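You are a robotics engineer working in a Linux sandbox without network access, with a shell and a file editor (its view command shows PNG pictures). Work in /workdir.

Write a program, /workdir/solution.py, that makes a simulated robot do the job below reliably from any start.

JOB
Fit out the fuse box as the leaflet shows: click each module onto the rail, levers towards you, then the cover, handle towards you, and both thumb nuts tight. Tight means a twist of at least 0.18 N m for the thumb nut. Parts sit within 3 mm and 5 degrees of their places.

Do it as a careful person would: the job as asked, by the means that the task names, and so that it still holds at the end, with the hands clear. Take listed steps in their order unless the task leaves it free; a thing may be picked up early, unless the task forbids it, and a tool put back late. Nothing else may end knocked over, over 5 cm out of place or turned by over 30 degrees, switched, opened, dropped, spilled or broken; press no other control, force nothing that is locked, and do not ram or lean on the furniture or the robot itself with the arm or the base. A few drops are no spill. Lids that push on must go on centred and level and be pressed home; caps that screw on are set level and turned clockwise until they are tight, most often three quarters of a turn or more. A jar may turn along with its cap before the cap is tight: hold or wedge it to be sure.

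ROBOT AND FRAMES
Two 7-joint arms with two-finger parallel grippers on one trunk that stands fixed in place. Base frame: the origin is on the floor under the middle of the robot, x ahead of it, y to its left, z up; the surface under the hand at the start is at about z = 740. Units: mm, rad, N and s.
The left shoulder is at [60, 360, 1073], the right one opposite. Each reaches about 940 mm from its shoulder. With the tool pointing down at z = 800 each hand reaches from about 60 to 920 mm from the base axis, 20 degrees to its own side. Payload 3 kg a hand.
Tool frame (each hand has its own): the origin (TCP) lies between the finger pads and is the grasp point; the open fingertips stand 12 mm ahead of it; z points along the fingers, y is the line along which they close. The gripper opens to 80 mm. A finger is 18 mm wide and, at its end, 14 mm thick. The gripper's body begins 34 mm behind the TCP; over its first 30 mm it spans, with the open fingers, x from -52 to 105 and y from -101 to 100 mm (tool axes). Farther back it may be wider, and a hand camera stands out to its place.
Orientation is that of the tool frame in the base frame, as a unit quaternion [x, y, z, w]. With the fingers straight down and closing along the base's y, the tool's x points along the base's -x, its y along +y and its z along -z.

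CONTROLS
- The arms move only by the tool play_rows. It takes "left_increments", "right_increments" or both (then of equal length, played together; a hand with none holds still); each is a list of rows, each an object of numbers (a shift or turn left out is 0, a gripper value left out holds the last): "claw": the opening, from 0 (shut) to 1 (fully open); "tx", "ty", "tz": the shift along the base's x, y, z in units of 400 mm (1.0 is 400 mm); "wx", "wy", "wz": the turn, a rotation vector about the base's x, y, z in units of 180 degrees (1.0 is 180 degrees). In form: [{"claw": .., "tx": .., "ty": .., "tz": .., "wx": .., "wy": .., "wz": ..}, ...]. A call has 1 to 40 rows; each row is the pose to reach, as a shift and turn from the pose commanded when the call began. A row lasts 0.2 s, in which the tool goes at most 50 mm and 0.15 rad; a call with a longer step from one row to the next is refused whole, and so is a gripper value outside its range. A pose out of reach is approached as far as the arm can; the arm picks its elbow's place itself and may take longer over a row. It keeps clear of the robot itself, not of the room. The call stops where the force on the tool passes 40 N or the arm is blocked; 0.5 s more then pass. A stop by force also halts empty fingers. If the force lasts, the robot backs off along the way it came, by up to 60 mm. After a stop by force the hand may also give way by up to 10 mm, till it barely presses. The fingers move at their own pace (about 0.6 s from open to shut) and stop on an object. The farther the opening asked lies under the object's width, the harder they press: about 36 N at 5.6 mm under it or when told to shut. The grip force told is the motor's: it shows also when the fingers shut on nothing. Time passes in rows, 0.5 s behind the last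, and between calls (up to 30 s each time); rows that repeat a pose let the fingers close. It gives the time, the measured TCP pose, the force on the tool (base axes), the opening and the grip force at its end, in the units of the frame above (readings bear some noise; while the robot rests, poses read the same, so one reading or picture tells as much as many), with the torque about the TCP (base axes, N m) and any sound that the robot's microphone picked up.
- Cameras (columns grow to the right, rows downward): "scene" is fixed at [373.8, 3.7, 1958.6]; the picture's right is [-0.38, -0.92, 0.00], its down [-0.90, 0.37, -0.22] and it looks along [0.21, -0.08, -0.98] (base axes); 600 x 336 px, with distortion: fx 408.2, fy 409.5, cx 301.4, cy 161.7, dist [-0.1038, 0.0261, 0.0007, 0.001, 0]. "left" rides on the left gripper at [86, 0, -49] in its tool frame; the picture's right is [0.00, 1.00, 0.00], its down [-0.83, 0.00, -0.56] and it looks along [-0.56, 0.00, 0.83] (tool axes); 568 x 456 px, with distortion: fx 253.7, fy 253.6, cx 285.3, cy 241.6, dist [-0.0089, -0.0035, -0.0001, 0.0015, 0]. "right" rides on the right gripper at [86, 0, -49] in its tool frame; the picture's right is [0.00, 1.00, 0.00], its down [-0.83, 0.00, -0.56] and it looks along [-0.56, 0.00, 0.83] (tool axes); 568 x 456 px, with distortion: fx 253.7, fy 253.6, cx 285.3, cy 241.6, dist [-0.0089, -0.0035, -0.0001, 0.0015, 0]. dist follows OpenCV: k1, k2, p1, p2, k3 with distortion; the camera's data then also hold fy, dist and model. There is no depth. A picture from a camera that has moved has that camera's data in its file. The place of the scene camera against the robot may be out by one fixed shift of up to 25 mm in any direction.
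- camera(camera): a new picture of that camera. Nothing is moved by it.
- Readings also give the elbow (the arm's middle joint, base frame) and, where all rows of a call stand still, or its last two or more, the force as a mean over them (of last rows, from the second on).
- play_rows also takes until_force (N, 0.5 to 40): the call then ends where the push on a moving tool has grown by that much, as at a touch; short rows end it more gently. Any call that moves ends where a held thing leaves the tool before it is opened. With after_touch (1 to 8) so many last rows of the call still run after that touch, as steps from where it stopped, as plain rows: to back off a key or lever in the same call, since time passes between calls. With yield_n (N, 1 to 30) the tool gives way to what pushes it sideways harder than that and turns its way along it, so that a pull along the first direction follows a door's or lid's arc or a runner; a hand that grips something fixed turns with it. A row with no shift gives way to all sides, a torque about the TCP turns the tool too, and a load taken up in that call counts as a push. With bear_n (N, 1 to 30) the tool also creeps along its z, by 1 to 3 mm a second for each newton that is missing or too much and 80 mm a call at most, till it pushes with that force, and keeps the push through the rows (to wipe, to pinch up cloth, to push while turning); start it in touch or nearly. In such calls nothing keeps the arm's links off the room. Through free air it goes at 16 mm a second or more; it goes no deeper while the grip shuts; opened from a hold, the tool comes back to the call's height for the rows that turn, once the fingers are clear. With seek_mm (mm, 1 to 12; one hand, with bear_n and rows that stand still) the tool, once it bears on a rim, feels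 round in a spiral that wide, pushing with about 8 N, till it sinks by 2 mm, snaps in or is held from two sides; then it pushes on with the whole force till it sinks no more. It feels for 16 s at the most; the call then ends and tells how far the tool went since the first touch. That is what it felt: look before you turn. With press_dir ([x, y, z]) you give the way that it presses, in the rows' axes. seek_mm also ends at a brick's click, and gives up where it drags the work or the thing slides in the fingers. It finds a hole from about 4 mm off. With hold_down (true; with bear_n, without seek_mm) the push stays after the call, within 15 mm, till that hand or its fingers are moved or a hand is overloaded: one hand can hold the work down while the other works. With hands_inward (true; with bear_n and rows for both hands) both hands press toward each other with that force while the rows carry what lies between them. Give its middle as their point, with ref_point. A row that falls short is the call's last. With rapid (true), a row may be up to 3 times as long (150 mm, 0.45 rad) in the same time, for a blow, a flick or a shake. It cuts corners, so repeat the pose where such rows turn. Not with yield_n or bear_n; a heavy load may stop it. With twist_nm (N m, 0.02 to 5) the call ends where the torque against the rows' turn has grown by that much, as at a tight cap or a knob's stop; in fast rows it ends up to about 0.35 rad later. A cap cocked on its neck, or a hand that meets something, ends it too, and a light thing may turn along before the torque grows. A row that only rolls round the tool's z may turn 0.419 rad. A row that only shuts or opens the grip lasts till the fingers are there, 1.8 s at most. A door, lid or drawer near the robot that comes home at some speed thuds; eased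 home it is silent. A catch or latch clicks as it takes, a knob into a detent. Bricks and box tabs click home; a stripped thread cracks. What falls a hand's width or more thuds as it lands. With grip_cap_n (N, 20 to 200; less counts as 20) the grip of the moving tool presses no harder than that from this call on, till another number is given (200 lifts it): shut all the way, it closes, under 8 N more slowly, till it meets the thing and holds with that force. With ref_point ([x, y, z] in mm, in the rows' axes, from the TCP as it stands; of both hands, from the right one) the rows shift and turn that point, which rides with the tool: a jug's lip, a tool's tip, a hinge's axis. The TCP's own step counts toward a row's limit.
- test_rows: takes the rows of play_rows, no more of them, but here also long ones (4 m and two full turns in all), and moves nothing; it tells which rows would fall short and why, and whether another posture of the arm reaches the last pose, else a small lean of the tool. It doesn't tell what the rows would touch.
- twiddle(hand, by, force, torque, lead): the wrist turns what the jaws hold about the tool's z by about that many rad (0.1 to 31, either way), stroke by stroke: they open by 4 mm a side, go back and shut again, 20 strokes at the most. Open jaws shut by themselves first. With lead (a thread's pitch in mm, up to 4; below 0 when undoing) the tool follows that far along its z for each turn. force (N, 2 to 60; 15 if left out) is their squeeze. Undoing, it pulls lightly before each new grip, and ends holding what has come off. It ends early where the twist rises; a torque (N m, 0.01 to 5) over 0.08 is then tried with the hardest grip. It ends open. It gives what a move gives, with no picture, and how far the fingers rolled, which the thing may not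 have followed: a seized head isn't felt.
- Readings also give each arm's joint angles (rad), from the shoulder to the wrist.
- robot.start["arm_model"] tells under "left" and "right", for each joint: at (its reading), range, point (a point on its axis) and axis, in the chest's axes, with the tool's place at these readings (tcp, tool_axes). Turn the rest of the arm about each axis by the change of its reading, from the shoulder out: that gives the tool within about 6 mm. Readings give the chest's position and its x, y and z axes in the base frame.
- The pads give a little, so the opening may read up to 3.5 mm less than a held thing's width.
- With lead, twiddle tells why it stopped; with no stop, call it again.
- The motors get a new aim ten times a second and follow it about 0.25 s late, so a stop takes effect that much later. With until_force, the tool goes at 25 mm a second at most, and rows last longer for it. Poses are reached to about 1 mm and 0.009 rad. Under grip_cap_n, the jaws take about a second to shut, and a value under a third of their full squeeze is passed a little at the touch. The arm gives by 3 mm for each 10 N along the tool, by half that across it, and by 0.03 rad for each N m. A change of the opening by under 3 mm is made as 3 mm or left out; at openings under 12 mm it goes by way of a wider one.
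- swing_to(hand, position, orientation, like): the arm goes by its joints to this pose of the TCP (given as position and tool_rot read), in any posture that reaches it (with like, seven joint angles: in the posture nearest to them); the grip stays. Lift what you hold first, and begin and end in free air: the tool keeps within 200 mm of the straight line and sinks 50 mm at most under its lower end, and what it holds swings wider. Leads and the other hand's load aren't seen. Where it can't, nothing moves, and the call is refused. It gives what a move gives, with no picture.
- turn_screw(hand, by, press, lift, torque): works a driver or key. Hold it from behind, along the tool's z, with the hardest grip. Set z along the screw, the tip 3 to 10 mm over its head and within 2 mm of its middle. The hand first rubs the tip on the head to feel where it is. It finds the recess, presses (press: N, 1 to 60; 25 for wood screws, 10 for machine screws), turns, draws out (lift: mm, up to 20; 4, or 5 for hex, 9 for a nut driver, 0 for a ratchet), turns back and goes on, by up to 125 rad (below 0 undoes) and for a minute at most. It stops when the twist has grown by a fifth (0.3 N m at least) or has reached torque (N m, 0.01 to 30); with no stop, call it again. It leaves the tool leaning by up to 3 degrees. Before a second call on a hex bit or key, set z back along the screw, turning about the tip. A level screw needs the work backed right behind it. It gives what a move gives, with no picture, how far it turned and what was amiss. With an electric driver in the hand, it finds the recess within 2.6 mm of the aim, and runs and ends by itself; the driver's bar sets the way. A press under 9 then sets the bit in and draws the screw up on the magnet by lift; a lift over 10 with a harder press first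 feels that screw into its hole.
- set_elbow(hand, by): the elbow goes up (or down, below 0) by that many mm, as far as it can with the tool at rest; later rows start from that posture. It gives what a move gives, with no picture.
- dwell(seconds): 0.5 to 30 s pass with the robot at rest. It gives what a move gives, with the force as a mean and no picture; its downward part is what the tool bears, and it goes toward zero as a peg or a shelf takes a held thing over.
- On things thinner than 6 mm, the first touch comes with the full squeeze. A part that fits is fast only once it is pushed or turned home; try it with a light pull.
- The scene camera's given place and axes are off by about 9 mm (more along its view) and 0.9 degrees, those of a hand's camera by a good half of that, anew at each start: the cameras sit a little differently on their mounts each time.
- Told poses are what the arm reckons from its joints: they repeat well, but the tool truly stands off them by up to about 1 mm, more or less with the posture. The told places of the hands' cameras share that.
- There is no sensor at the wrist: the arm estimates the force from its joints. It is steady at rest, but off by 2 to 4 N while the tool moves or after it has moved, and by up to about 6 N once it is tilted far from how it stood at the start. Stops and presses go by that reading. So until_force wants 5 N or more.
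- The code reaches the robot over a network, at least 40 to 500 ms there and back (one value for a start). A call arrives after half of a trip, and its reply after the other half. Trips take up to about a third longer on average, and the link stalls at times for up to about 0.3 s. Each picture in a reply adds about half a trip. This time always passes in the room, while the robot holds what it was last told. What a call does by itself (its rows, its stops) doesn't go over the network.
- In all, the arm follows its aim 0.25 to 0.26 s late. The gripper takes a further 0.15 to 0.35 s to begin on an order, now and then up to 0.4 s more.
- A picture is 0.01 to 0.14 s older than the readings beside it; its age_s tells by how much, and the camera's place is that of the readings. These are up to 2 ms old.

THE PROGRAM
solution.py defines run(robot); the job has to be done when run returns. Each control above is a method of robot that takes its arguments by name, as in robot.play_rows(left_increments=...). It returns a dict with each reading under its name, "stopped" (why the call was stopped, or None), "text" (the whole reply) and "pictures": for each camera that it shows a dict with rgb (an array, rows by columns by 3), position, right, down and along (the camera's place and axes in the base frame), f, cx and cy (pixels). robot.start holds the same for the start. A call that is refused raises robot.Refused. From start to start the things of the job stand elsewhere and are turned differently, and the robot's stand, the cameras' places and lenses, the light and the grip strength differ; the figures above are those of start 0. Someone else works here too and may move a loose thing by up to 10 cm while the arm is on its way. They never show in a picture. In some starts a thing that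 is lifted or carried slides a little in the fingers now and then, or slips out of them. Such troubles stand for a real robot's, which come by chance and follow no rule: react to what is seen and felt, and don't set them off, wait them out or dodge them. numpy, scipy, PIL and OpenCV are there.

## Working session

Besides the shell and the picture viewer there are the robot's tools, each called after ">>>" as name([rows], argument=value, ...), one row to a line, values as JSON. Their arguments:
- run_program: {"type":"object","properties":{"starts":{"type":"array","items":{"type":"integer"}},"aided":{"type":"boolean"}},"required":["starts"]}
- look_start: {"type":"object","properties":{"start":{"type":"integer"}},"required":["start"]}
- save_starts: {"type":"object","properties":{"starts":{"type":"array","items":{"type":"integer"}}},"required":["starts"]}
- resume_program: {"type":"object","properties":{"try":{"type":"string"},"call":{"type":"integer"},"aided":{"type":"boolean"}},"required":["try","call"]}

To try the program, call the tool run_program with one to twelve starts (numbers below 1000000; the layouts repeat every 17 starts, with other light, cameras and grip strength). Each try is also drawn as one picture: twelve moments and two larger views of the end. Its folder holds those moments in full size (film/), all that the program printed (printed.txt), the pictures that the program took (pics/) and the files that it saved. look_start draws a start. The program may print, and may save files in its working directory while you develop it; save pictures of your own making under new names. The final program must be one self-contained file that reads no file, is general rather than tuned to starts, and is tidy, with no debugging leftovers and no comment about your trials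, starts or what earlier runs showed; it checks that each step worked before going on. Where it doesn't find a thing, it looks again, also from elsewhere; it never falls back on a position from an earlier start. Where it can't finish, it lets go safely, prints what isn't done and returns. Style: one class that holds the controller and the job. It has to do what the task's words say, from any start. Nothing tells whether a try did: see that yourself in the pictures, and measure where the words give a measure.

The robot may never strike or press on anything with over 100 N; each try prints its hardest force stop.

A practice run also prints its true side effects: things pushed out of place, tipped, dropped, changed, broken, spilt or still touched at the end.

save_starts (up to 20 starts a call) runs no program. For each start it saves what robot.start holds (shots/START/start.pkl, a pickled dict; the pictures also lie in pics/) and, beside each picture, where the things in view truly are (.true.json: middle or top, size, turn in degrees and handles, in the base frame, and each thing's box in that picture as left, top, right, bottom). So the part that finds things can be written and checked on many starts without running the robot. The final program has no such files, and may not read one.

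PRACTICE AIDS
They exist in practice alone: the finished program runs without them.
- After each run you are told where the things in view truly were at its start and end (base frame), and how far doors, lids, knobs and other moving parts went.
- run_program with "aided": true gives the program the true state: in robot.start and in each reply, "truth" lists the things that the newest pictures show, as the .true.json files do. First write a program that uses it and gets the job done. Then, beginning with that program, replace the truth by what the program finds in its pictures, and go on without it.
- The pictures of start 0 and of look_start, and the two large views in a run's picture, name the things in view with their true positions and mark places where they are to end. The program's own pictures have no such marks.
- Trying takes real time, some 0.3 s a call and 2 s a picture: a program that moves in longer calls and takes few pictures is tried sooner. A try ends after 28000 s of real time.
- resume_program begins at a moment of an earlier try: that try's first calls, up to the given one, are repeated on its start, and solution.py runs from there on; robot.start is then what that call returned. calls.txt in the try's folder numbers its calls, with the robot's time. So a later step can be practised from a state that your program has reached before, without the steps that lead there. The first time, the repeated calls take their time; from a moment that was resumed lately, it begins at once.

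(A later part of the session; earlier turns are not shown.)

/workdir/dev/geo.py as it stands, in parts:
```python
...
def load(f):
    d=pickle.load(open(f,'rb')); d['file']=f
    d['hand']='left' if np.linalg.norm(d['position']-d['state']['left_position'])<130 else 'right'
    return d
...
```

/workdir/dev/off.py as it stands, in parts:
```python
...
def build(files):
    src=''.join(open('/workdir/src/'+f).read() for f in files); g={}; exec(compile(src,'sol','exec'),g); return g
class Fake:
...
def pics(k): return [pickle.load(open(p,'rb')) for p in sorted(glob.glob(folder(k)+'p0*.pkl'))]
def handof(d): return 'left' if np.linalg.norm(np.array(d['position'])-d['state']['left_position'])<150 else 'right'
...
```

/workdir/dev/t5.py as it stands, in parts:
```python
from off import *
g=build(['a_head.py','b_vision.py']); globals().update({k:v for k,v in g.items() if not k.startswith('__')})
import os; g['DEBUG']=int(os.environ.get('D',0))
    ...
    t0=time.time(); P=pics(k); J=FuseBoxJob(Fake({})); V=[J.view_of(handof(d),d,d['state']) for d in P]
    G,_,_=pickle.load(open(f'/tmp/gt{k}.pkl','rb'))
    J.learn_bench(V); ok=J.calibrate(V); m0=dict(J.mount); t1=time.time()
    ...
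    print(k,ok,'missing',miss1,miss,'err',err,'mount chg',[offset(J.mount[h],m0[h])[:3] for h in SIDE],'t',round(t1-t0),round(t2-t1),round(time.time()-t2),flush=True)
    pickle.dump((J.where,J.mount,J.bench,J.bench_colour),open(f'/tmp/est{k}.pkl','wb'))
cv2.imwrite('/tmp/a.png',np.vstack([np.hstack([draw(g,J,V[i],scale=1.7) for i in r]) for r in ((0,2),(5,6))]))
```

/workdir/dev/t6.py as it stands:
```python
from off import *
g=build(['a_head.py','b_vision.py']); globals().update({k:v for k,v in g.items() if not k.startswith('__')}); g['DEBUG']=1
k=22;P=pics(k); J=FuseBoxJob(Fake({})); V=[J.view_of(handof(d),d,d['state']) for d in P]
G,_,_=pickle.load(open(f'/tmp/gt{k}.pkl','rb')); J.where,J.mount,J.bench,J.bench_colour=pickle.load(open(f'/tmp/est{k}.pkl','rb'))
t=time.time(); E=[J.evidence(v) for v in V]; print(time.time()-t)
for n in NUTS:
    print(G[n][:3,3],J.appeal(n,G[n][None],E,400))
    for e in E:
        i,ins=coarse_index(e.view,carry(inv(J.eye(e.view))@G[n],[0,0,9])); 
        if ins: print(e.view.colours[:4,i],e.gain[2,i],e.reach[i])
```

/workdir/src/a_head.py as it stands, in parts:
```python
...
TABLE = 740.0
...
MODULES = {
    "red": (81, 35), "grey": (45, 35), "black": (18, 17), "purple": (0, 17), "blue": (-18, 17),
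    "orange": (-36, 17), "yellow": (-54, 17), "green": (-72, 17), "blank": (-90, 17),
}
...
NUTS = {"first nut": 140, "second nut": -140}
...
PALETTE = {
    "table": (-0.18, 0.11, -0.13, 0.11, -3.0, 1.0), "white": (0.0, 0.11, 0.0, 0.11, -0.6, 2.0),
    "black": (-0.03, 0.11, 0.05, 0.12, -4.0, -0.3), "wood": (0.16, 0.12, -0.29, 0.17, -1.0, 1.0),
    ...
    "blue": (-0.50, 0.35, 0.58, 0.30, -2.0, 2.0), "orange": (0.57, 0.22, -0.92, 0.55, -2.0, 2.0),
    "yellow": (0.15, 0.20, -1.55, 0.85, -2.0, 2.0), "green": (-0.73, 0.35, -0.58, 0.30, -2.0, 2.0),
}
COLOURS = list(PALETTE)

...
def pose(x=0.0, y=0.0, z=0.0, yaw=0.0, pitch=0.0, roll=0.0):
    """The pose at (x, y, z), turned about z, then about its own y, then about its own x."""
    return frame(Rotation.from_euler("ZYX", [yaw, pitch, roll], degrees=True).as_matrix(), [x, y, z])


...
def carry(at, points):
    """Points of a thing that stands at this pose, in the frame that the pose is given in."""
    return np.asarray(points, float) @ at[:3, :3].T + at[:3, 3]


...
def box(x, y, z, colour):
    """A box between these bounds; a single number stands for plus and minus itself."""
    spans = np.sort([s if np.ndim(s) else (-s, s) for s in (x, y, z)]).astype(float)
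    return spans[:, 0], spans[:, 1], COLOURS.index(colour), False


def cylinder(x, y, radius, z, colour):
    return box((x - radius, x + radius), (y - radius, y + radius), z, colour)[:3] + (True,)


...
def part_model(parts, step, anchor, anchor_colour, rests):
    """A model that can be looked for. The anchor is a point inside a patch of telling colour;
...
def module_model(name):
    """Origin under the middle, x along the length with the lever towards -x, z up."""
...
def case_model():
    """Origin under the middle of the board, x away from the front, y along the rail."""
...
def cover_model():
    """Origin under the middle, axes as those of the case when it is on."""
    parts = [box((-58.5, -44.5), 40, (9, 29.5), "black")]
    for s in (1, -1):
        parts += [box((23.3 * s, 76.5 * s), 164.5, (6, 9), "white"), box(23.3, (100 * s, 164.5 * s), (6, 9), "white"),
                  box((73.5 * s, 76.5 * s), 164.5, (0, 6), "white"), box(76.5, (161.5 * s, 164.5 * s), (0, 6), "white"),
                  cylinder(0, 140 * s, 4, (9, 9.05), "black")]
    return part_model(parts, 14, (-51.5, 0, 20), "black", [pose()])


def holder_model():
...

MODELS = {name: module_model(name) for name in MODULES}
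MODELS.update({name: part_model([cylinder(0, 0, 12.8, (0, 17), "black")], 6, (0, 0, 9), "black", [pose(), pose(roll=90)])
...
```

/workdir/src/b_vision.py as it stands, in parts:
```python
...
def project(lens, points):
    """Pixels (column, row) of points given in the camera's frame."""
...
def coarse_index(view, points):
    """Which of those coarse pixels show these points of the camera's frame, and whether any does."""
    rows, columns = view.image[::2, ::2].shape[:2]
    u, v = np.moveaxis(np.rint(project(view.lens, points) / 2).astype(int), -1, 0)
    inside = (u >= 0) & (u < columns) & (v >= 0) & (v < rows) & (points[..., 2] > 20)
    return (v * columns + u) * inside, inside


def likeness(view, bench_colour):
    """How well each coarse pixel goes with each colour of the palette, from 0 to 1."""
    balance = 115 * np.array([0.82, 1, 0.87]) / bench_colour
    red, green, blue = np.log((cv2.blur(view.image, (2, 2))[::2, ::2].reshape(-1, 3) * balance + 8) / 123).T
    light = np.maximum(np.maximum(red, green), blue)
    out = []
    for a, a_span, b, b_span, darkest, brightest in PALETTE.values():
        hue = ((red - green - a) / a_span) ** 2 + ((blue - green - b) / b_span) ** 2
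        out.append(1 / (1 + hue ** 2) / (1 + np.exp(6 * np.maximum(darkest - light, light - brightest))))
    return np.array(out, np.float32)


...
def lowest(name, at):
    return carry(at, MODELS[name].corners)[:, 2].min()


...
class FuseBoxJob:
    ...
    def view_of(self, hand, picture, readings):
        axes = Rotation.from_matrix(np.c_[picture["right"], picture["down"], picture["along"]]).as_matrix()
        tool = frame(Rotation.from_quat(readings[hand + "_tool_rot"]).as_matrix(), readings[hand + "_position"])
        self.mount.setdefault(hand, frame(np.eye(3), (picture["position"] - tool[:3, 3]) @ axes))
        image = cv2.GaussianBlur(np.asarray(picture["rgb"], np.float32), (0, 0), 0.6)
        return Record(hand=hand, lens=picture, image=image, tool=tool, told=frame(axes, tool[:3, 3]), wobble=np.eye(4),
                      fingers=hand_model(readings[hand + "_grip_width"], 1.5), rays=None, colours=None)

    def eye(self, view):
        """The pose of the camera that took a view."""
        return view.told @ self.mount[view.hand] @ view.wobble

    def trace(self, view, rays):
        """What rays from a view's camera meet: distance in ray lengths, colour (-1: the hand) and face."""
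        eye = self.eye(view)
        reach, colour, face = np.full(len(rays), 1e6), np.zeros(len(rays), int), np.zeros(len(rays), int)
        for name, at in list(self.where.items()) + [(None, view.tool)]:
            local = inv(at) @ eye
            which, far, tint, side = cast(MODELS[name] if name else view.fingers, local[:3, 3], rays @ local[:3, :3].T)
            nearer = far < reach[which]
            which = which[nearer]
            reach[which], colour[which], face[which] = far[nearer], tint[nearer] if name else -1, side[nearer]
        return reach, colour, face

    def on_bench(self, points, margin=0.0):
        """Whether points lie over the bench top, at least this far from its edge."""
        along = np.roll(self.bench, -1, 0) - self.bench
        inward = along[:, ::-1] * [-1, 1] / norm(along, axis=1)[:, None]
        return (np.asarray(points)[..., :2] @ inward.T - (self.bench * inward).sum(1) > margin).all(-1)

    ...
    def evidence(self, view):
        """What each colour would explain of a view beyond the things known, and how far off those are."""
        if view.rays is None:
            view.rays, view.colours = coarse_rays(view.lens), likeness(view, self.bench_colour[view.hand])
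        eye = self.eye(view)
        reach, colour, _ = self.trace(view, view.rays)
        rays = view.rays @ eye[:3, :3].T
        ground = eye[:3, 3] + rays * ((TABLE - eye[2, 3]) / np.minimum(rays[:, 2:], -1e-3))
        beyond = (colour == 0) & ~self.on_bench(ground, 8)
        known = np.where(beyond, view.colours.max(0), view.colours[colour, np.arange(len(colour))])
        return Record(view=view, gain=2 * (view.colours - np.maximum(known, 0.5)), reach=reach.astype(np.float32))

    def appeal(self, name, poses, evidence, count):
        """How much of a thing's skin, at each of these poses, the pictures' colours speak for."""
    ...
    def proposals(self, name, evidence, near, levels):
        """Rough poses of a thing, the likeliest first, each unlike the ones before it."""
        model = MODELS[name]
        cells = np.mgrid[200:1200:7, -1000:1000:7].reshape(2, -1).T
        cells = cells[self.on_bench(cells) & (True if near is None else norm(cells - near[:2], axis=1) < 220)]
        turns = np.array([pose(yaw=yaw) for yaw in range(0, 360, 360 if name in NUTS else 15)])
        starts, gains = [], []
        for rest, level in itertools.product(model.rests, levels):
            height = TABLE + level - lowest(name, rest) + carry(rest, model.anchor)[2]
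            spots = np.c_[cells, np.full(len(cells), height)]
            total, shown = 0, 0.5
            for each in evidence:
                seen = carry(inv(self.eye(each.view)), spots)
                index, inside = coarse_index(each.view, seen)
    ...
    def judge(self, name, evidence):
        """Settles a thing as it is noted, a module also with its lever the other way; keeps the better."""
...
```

```bash
cd /workdir/dev; cat >> t6.py <<'E'
n='first nut'; out=[]
for e in E:
    pts,nr,c=MODELS[n].skin; l=inv(J.eye(e.view))@G[n]; seen=carry(l,pts); i,ins=coarse_index(e.view,seen)
    if ins.any():
        print(norm(l[:3,3]).round(),J.appeal(n,G[n][None],[e],400))
        u=project(e.view.lens,seen); c0=u.mean(0).astype(int); 
        ims=[e.view.image[...,::-1].astype(np.uint8),cv2.resize(np.repeat(((e.gain[2].reshape(228,284,1)+2)*85).astype(np.uint8),3,2),None,fx=2,fy=2,interpolation=0)]
        col=[]
        for im in ims:
            im=cv2.resize(cv2.getRectSubPix(im,(41,41),(float(c0[0]),float(c0[1]))),None,fx=7,fy=7,interpolation=0)
            for p in u: cv2.circle(im,tuple(int(x) for x in (p-c0+20.5)*7),1,(0,0,255),-1)
            col.append(im)
        out.append(np.vstack(col))
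cv2.imwrite('/tmp/a.png',np.hstack(out))
E
python3 t6.py | tail -8
```

```text
[0.04 0.17 0.96 0.02] 0.9161923 1e+06
[0.04 0.74 0.66 0.03] 0.31271994 1e+06
656.0 [-0.17]
928.0 [-0.14]
363.0 [0.1]
487.0 [0.]
408.0 [0.23]
397.0 [-0.1]
```

View /tmp/a.png

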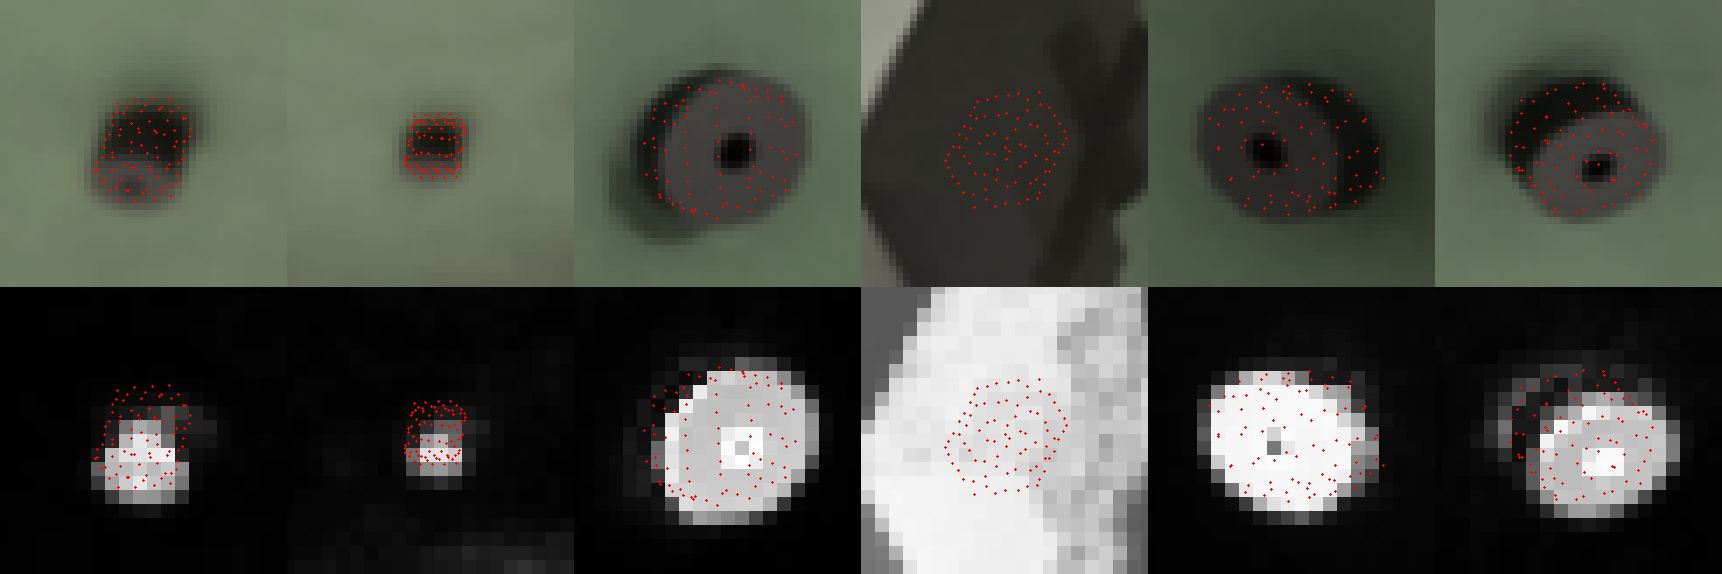

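```bash
cd /workdir/src; python3 - <<'E'
s=open('a_head.py').read()
s=s.replace('"table": (-0.18, 0.11, -0.13, 0.11, -3.0, 1.0)','"table": (-0.18, 0.11, -0.13, 0.11, -1.1, 1.0)')
s=s.replace('''(-0.73, 0.35, -0.58, 0.30, -2.0, 2.0),
''','''(-0.73, 0.35, -0.58, 0.30, -2.0, 2.0),
    "hole": (0.0, 0.15, 0.0, 0.15, -4.0, -0.6),
''')
s=s.replace('cylinder(0, 140 * s, 4, (9, 9.05), "black")','cylinder(0, 140 * s, 4, (9, 9.05), "hole")')
a=s.index('MODELS = {name'); 
s=s[:a]+'''def nut_model():
    parts = [cylinder(0, 0, 12.8, (0, 17), "black"), cylinder(0, 0, 3.2, (-0.05, 17.05), "hole")]
    return part_model(parts, 5, (0, 0, 9), "black", [pose(), pose(roll=90)])


def leaflet_model():
    """A wedge, in the axes of its sloping face, with the origin in the middle of its front edge."""
    parts = [box((0, depth), 210, (0, height), "white") for depth, height in ((25, 306), (80, 235), (140, 160))]
    return part_model(parts, 30, (2, 0, 14), "white", [pose(pitch=30)])


MODELS = {**{name: module_model(name) for name in MODULES}, **{name: nut_model() for name in NUTS},
          "case": case_model(), "cover": cover_model(), "holder": holder_model(), "leaflet": leaflet_model()}
'''
open('a_head.py','w').write(s)
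s=open('b_vision.py').read()
s=s.replace("cv2.blur(view.image, (2, 2))[::2, ::2]","view.image[::2, ::2]")
s=s.replace('''        out.append(1 / (1 + hue ** 2) /''','''        hue = hue / (1 + 6 * np.maximum(-0.7 - light, 0) * (brightest < 0))  # the darkest pixels have no sure hue
        out.append(1 / (1 + hue ** 2) /''')
s=s.replace('''        reach, colour, face = np.full(len(rays), 1e6), np.zeros(len(rays), int), np.zeros(len(rays), int)
''','''        reach = (TABLE - 2 - eye[2, 3]) / np.minimum(rays @ eye[2, :3], -1e-3)
        colour, face = np.zeros(len(rays), int), np.zeros(len(rays), int)
''')
s=s.replace('''        rays = view.rays @ eye[:3, :3].T
        ground = eye[:3, 3] + rays * ((TABLE - eye[2, 3]) / np.minimum(rays[:, 2:], -1e-3))
        beyond = (colour == 0) & ~self.on_bench(ground, 8)
''','''        beyond = (colour == 0) & ~self.on_bench(carry(eye, view.rays * reach[:, None]), 8)
''')
s=s.replace("range(0, 360, 360 if name in NUTS else 15)","range(0, 360, 15)")
s=s.replace('''    return carry(at, MODELS[name].corners)[:, 2].min()''','''    return carry(at, MODELS[name].corners)[:, 2].min() if name != "leaflet" else at[2, 3]''')
open('b_vision.py','w').write(s)
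E
cd ../dev; export OMP_NUM_THREADS=1 OPENBLAS_NUM_THREADS=1; (python3 t5.py 17 18 19 20 21 22 23 24 25 > /tmp/l1.txt 2>&1 &) ; python3 t5.py 26 27 28 29 30 31 32 33 > /tmp/l2.txt 2>&1; sleep 40; cat /tmp/l1.txt /tmp/l2.txt
```

```text
17 True missing ['black'] ['black'] err {} mount chg [array([-0.69, -0.37,  0.04]), array([-0.15, -0.53, -0.05])] t 2 29 1
18 True missing ['black'] ['black'] err {'leaflet': (30.3, 13)} mount chg [array([-0.36, -0.39, -0.04]), array([-0.29, -0.02,  0.27])] t 2 28 1
19 True missing ['black'] ['black'] err {'leaflet': (9.5, 2), 'yellow': (0.5, 2), 'blank': (612.8, 81), 'holder': (4.7, 0)} mount chg [array([ 0.66, -1.23,  0.24]), array([-0.06, -0.72, -0.17])] t 2 34 1
20 True missing ['green', 'black', 'second nut'] ['green', 'black'] err {'holder': (5.2, 91)} mount chg [array([ 0.63, -0.74,  0.03]), array([-0.07, -0.06,  0.06])] t 2 38 1
21 True missing [] [] err {'leaflet': (22.9, 6)} mount chg [array([ 0.16, -0.64,  0.07]), array([ 0.34, -0.02, -0.34])] t 2 28 1
22 True missing [] [] err {'grey': (5.7, 99), 'blank': (4.8, 93)} mount chg [array([-0.56, -0.05, -0.23]), array([-0.49,  0.19,  0.16])] t 2 35 2
23 True missing ['cover', 'blank', 'black'] ['cover', 'blank', 'black'] err {'purple': (0.6, 3), 'holder': (3.9, 1)} mount chg [array([ 0.19,  0.04, -0.09]), array([ 0.06, -0.29, -0.23])] t 3 44 1
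24 True missing ['black', 'second nut'] ['black', 'second nut'] err {'leaflet': (17.0, 4), 'holder': (4.7, 0)} mount chg [array([ 0.34,  0.37, -0.27]), array([ 0.38, -1.29, -0.18])] t 2 36 2
25 True missing [] [] err {'holder': (0.3, 180)} mount chg [array([ 0.33, -0.15,  0.01]), array([-0.3 , -0.28, -0.17])] t 3 27 2
26 True missing ['first nut', 'second nut'] ['first nut', 'second nut'] err {'leaflet': (19.4, 1)} mount chg [array([ 0.64, -0.81,  0.19]), array([-0.34, -0.64, -0.13])] t 3 36 1
27 True missing ['cover', 'blank', 'black'] ['cover', 'blank', 'black'] err {} mount chg [array([ 0.45, -0.57,  0.19]), array([-0.38,  0.22,  0.05])] t 2 37 1
28 True missing ['black'] ['black'] err {'second nut': (1.6, 0)} mount chg [array([ 0.37, -0.02,  0.03]), array([ 0.  , -0.06, -0.22])] t 3 32 1
29 True missing ['black'] ['black'] err {'leaflet': (12.9, 1), 'red': (2.1, 173)} mount chg [array([ 0.62, -0.87,  0.03]), array([-0.14, -0.44,  0.01])] t 2 28 1
30 True missing ['cover', 'blank', 'black'] ['cover', 'blank', 'black'] err {'leaflet': (13.4, 1)} mount chg [array([-0.21, -0.35, -0.11]), array([-0.21, -0.19, -0.12])] t 2 42 1
31 True missing [] [] err {'leaflet': (5.7, 3), 'black': (386.1, 179)} mount chg [array([-0.43, -0.55,  0.05]), array([ 0.49, -0.62,  0.19])] t 3 30 1
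32 True missing ['black'] [] err {} mount chg [array([ 0.09, -0.26, -0.14]), array([-0.29, -0.41, -0.04])] t 2 35 2
33 True missing ['blank', 'black'] ['blank', 'black'] err {'leaflet': (12.4, 3)} mount chg [array([-1.33,  0.22, -1.13]), array([-0.91, -0.18,  0.28])] t 3 34 1
```

```bash
cd /workdir/dev; export OMP_NUM_THREADS=1 OPENBLAS_NUM_THREADS=1; (D=1 python3 t5.py 26 > /tmp/l1.txt 2>&1 &) ; D=1 python3 t5.py 23 | grep -i "leaflet\|cover\|blank\|black\|True" | head -42; cp /tmp/a.png /tmp/b.png; sleep 5; grep "nut" /tmp/l1.txt | head -10
cat > t7.py <<'E'
from off import *
g=build(['a_head.py','b_vision.py']); globals().update({k:v for k,v in g.items() if not k.startswith('__')}); g['DEBUG']=1
k=int(sys.argv[1]);P=pics(k); J=FuseBoxJob(Fake({})); V=[J.view_of(handof(d),d,d['state']) for d in P]
G,_,_=pickle.load(open(f'/tmp/gt{k}.pkl','rb')); J.where,J.mount,J.bench,J.bench_colour=pickle.load(open(f'/tmp/est{k}.pkl','rb'))
E=[J.evidence(v) for v in V]
for n in G:
    if n not in J.where:
        print(n,G[n][:3,3],J.appeal(n,G[n][None],E,400)); J.where[n]=G[n]; f=J.judge(n,E); print(f.edges,f.colours)
c=COLOURS.index(sys.argv[2])
ims=[np.vstack([cv2.rotate(x,cv2.ROTATE_180) for x in (E[i].view.image[...,::-1].astype(np.uint8),cv2.resize(np.repeat(((E[i].gain[c].reshape(228,284,1)+2)*85).astype(np.uint8),3,2),None,fx=2,fy=2,interpolation=0))]) for i in map(int,sys.argv[3:])]
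cv2.imwrite('/tmp/a.png',np.hstack(ims))
E
python3 t7.py 26 black 1; python3 t7.py 23 white 2 5 9
```

```text
      cand leaflet 0.97 0.18 [974.87 -38.71 743.87] [-0.5   0.    0.87] 2
      cand leaflet 0.72 0.19 [973.86 -52.75 745.24] [-0.53 -0.01  0.85] 1
      cand cover 0.36 -0.54 [768.01 -61.79 745.39] [ 0.2  -0.1   0.98] -175
      cand cover 0.27 -0.37 [ 805.63 -126.25  740.8 ] [0.02 0.05 1.  ] 7
      cand cover 0.12 -0.47 [853.63 -87.93 736.59] [-0. -0.  1.] -45
      cand cover 0.12 -0.46 [849.99 -34.56 737.77] [-0.07  0.02  1.  ] 73
      cand cover 0.22 -0.29 [807.68 -97.07 742.51] [0.05 0.05 1.  ] 6
      cand cover 0.35 -0.23 [789.12 -57.8  740.  ] [-0.  0.  1.] 176
      cand cover 0.18 -0.24 [822.25 -51.95 740.  ] [-0.  0.  1.] 0
      cand cover 0.28 -0.14 [826.4  -69.01 737.76] [-0.03  0.03  1.  ] 1
      cand blank 0.2 0.96 [ 790.45 -501.57  749.34] [ 0.17  0.97 -0.16] -55
      cand blank 0.28 0.96 [ 735.17 -504.75  741.84] [-0. -1. -0.] -119
      cand blank 0.29 0.96 [ 762.06 -555.24  746.33] [-0.14  0.99 -0.07] 174
      cand blank 0.26 0.89 [ 799.26 -484.73  744.97] [-0.03 -1.   -0.08] 79
      cand blank 0.19 0.87 [ 801.46 -480.08  742.19] [-0.12 -0.99 -0.08] 64
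      cand blank 0.13 0.83 [ 732.81 -454.91  741.28] [-0.   -1.   -0.01] -101
      cand blank 0.22 0.88 [ 803.55 -463.99  755.42] [ 0.07 -0.95 -0.31] 65
      cand blank 0.2 0.96 [ 790.37 -501.13  749.69] [ 0.18  0.97 -0.18] -52
      cand black 0.25 0.35 [ 727.35 -513.06  748.39] [ 0.07  0.99 -0.11] 79
      cand black 0.18 0.36 [ 733.53 -464.7   758.4 ] [ 0.01 -0.95 -0.32] -101
      cand black 0.12 0.3 [ 787.88 -503.79  750.74] [ 0.13  0.97 -0.21] -59
      cand black 0.21 0.43 [ 758.09 -547.17  753.29] [-0.24  0.88 -0.41] 163
      cand black 0.21 0.38 [ 730.66 -515.83  748.06] [-0.01  0.98 -0.2 ] 86
      cand black 0.18 0.24 [ 970.89 -549.22  753.58] [ 0.24  0.97 -0.07] 52
      cand black 0.4 0.2 [ 994.49 -492.99  754.2 ] [ 0.07 -1.   -0.02] -100
      cand black 0.29 0.22 [ 984.17 -520.99  759.66] [ 0.1  -0.97 -0.24] -104
      cand cover 0.15 -0.44 [ 804.82 -131.46  740.  ] [0. 0. 1.] 6
      cand cover 0.16 -0.64 [722.77 131.92 740.  ] [ 0. -0.  1.] -140
      cand cover 0.16 -0.63 [679.21 213.   740.  ] [0. 0. 1.] -140
      cand cover 0.18 -0.28 [ 810.44 -106.84  739.68] [-0.02  0.05  1.  ] 13
      cand cover 0.16 -0.65 [718.48 190.66 739.15] [-0.06 -0.03  1.  ] 15
      cand cover 0.16 -0.63 [673.56 215.86 740.  ] [-0.  0.  1.] -139
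      cand cover 0.11 -0.52 [729.72 182.69 733.41] [-0.05  0.05  1.  ] 21
      cand cover 0.07 -0.66 [768.52 180.08 739.98] [-0.03  0.04  1.  ] 6
      cand blank 0.2 0.96 [ 790.65 -501.26  749.33] [ 0.18  0.97 -0.16] -54
      cand blank 0.31 0.94 [ 793.3  -509.44  750.43] [-0.23 -0.97 -0.09] 85
      cand blank 0.25 0.95 [ 734.31 -506.68  741.24] [-0.05 -1.    0.03] -116
      cand blank 0.33 0.95 [ 760.03 -553.63  747.93] [-0.13  0.98 -0.14] 171
      cand blank 0.3 0.9 [ 798.01 -493.4   744.43] [ 0.01 -1.   -0.08] 80
      cand blank 0.09 0.83 [ 733.48 -454.18  740.7 ] [-0.    1.   -0.01] 79
      cand blank 0.15 0.85 [ 800.55 -481.96  742.85] [ 0.19  0.98 -0.1 ] -118
      cand blank 0.19 0.95 [ 787.67 -501.91  751.11] [ 0.09  0.98 -0.17] -42
      cand first nut 0.37 0.49 [ 704.67 -527.66  752.78] [-0.  1. -0.] 20
      cand first nut 0.61 0.58 [ 714.47 -530.78  748.69] [-0.  1. -0.] -56
      cand first nut 0.45 0.55 [ 700.97 -542.96  749.43] [-0.  1.  0.] 150
      cand first nut 0.53 0.57 [ 715.61 -537.12  746.62] [-0.  1.  0.] -96
      cand first nut 0.45 0.54 [ 679.68 -477.31  748.41] [-0.  1. -0.] -68
      cand first nut 0.52 0.53 [ 676.01 -472.52  749.18] [ 0.  1. -0.] -31
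      cand first nut 0.41 0.48 [ 664.98 -480.03  752.78] [ 0.  1. -0.] 80
      cand first nut 0.44 0.52 [ 670.32 -472.98  748.82] [-0.  1.  0.] 30
      cand second nut 0.37 0.48 [ 704.8  -527.78  752.78] [ 0.  1. -0.] 19
      cand second nut 0.58 0.58 [ 714.41 -530.82  748.51] [-0.  1. -0.] -55
first nut [ 672.93 -480.57  739.71] [0.51]
0.76775956284153 0.51421294946631
second nut [ 706.91 -536.43  739.3 ] [0.53]
0.7835365853658537 0.5278655371257048
cover [ 891.93 -506.08  740.07] [0.51]
0.6462585034013606 0.5951390160894556
black [611.62 246.37 746.55] [0.]
0.8461538461538461 -0.0009999984162322021
blank [616.29 204.75 746.21] [0.04]
0.911504424778761 0.018494387033600436
```

View /tmp/a.png

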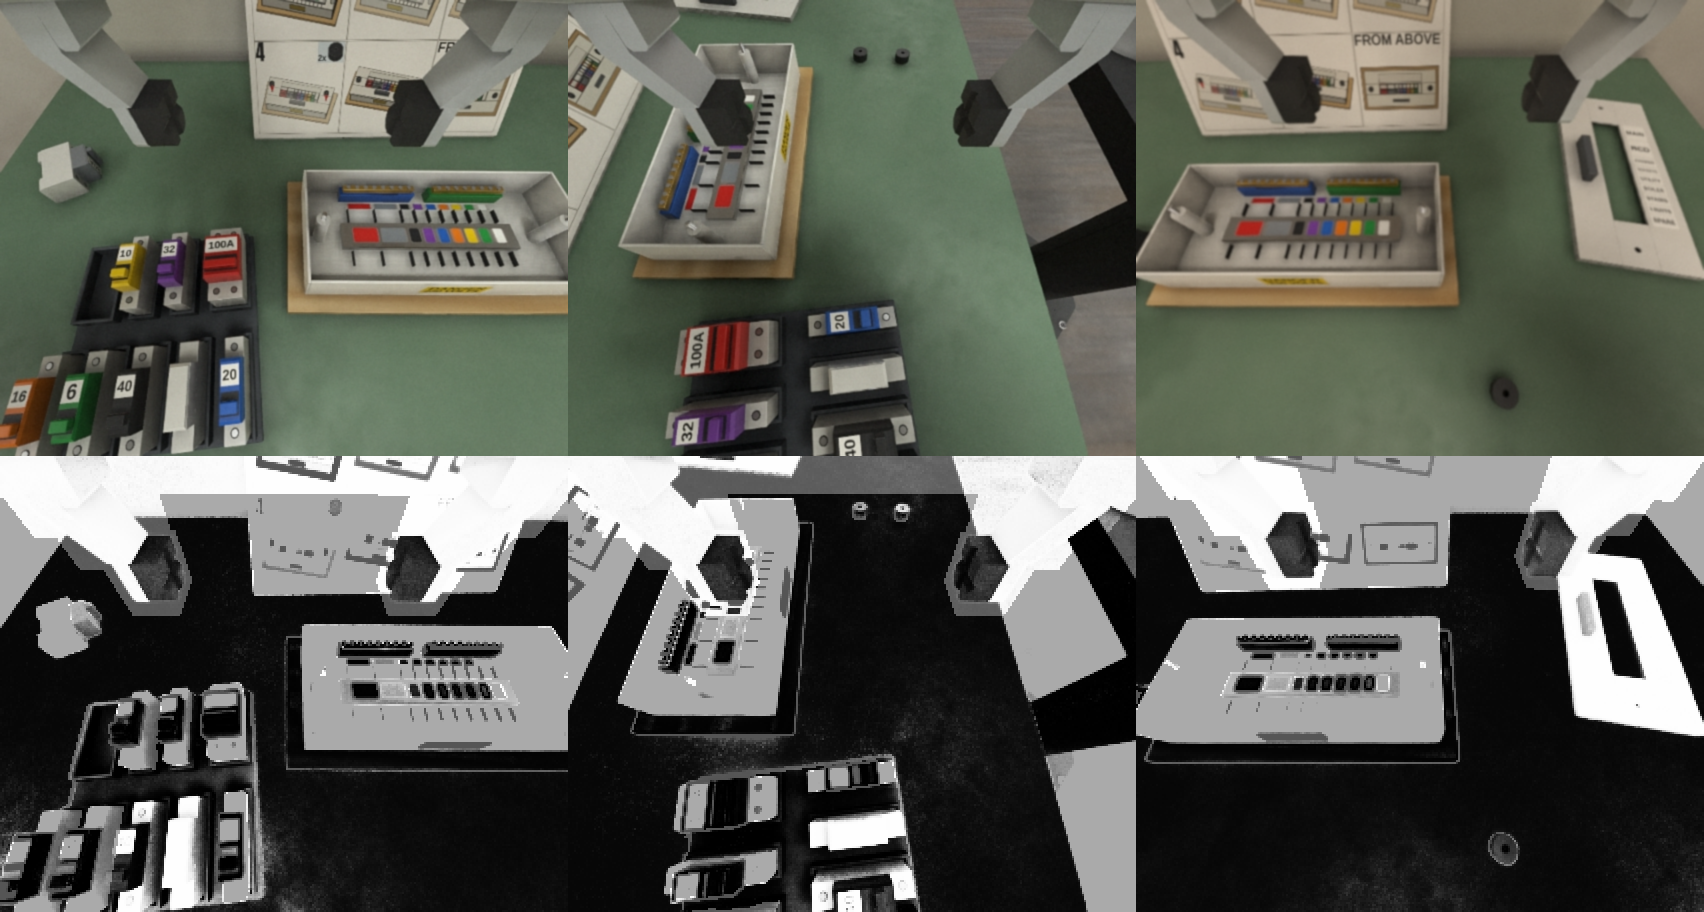

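```bash
cd /workdir; ls -la . src dev runs | head -100; wc src/*
```

```text
.:
total 40
drwxr-xr-x  8 agent agent 4096 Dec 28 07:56 .
drwxr-xr-x 22 root  root  4096 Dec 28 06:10 ..
drwxr-xr-x  2 agent agent 4096 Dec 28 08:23 dev
drwxr-xr-x  2 agent agent 4096 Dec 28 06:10 pics
drwxr-xr-x 26 agent agent 4096 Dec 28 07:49 runs
drwxr-xr-x 19 agent agent 4096 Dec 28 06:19 shots
-rw-r--r--  1 agent agent 6836 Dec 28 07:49 solution.py
drwxr-xr-x  2 agent agent 4096 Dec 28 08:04 src
drwxr-xr-x  3 agent agent 4096 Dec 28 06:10 start0

dev:
total 108
drwxr-xr-x 2 agent agent 4096 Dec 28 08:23 .
drwxr-xr-x 8 agent agent 4096 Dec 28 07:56 ..
-rw-r--r-- 1 agent agent 2059 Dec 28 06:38 ba1.py
-rw-r--r-- 1 agent agent 3949 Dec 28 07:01 base.py
-rw-r--r-- 1 agent agent  898 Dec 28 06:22 e1.py
-rw-r--r-- 1 agent agent 2035 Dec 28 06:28 e2.py
-rw-r--r-- 1 agent agent 1219 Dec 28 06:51 e3.py
-rw-r--r-- 1 agent agent 1980 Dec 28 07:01 e4.py
-rw-r--r-- 1 agent agent 1058 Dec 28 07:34 e5.py
-rw-r--r-- 1 agent agent 2887 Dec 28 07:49 e6.py
-rw-r--r-- 1 agent agent 1405 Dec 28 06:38 geo.py
-rw-r--r-- 1 agent agent 1861 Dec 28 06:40 m_case.py
-rw-r--r-- 1 agent agent 2215 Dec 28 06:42 m_cov.py
-rw-r--r-- 1 agent agent 1704 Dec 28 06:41 m_mod.py
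-rw-r--r-- 1 agent agent 5904 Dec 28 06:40 meas.py
-rw-r--r-- 1 agent agent  766 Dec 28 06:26 mont.py
-rw-r--r-- 1 agent agent 1050 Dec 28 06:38 o1.py
-rw-r--r-- 1 agent agent 1155 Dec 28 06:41 o2.py
-rw-r--r-- 1 agent agent 1982 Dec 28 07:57 off.py
-rw-r--r-- 1 agent agent 2236 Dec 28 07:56 t1.py
-rw-r--r-- 1 agent agent 1732 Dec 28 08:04 t2.py
-rw-r--r-- 1 agent agent  993 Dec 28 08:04 t3.py
-rw-r--r-- 1 agent agent 1348 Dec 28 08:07 t4.py
-rw-r--r-- 1 agent agent 1585 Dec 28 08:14 t5.py
-rw-r--r-- 1 agent agent 1458 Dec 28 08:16 t6.py
-rw-r--r-- 1 agent agent  876 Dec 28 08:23 t7.py

runs:
total 104
drwxr-xr-x 26 agent agent 4096 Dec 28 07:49 .
drwxr-xr-x  8 agent agent 4096 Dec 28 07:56 ..
drwxr-xr-x  3 agent agent 4096 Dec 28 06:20 002_start1
drwxr-xr-x  4 agent agent 4096 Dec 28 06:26 003_start0
drwxr-xr-x  4 agent agent 4096 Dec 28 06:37 004_start7
drwxr-xr-x  4 agent agent 4096 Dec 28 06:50 005_start0
drwxr-xr-x  4 agent agent 4096 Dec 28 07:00 006_start0
drwxr-xr-x  4 agent agent 4096 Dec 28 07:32 007_start0
drwxr-xr-x  4 agent agent 4096 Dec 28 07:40 008_start17
drwxr-xr-x  4 agent agent 4096 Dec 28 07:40 008_start18
drwxr-xr-x  4 agent agent 4096 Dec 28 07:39 008_start19
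drwxr-xr-x  4 agent agent 4096 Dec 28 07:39 008_start20
drwxr-xr-x  4 agent agent 4096 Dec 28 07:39 008_start21
drwxr-xr-x  4 agent agent 4096 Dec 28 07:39 008_start22
drwxr-xr-x  4 agent agent 4096 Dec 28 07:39 008_start23
drwxr-xr-x  4 agent agent 4096 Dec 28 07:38 008_start24
drwxr-xr-x  4 agent agent 4096 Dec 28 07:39 008_start25
drwxr-xr-x  4 agent agent 4096 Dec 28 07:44 009_start26
drwxr-xr-x  4 agent agent 4096 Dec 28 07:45 009_start27
drwxr-xr-x  4 agent agent 4096 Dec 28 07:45 009_start28
drwxr-xr-x  4 agent agent 4096 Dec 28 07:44 009_start29
drwxr-xr-x  4 agent agent 4096 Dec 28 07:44 009_start30
drwxr-xr-x  4 agent agent 4096 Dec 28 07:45 009_start31
drwxr-xr-x  4 agent agent 4096 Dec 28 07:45 009_start32
drwxr-xr-x  4 agent agent 4096 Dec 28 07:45 009_start33
drwxr-xr-x  4 agent agent 4096 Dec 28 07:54 010_start27

src:
total 48
drwxr-xr-x 2 agent agent  4096 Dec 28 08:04 .
drwxr-xr-x 8 agent agent  4096 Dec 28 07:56 ..
-rw-r--r-- 1 agent agent 13409 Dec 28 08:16 a_head.py
-rw-r--r-- 1 agent agent 22437 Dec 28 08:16 b_vision.py
  266  1879 13409 src/a_head.py
  374  2711 22437 src/b_vision.py
  640  4590 35846 total
```

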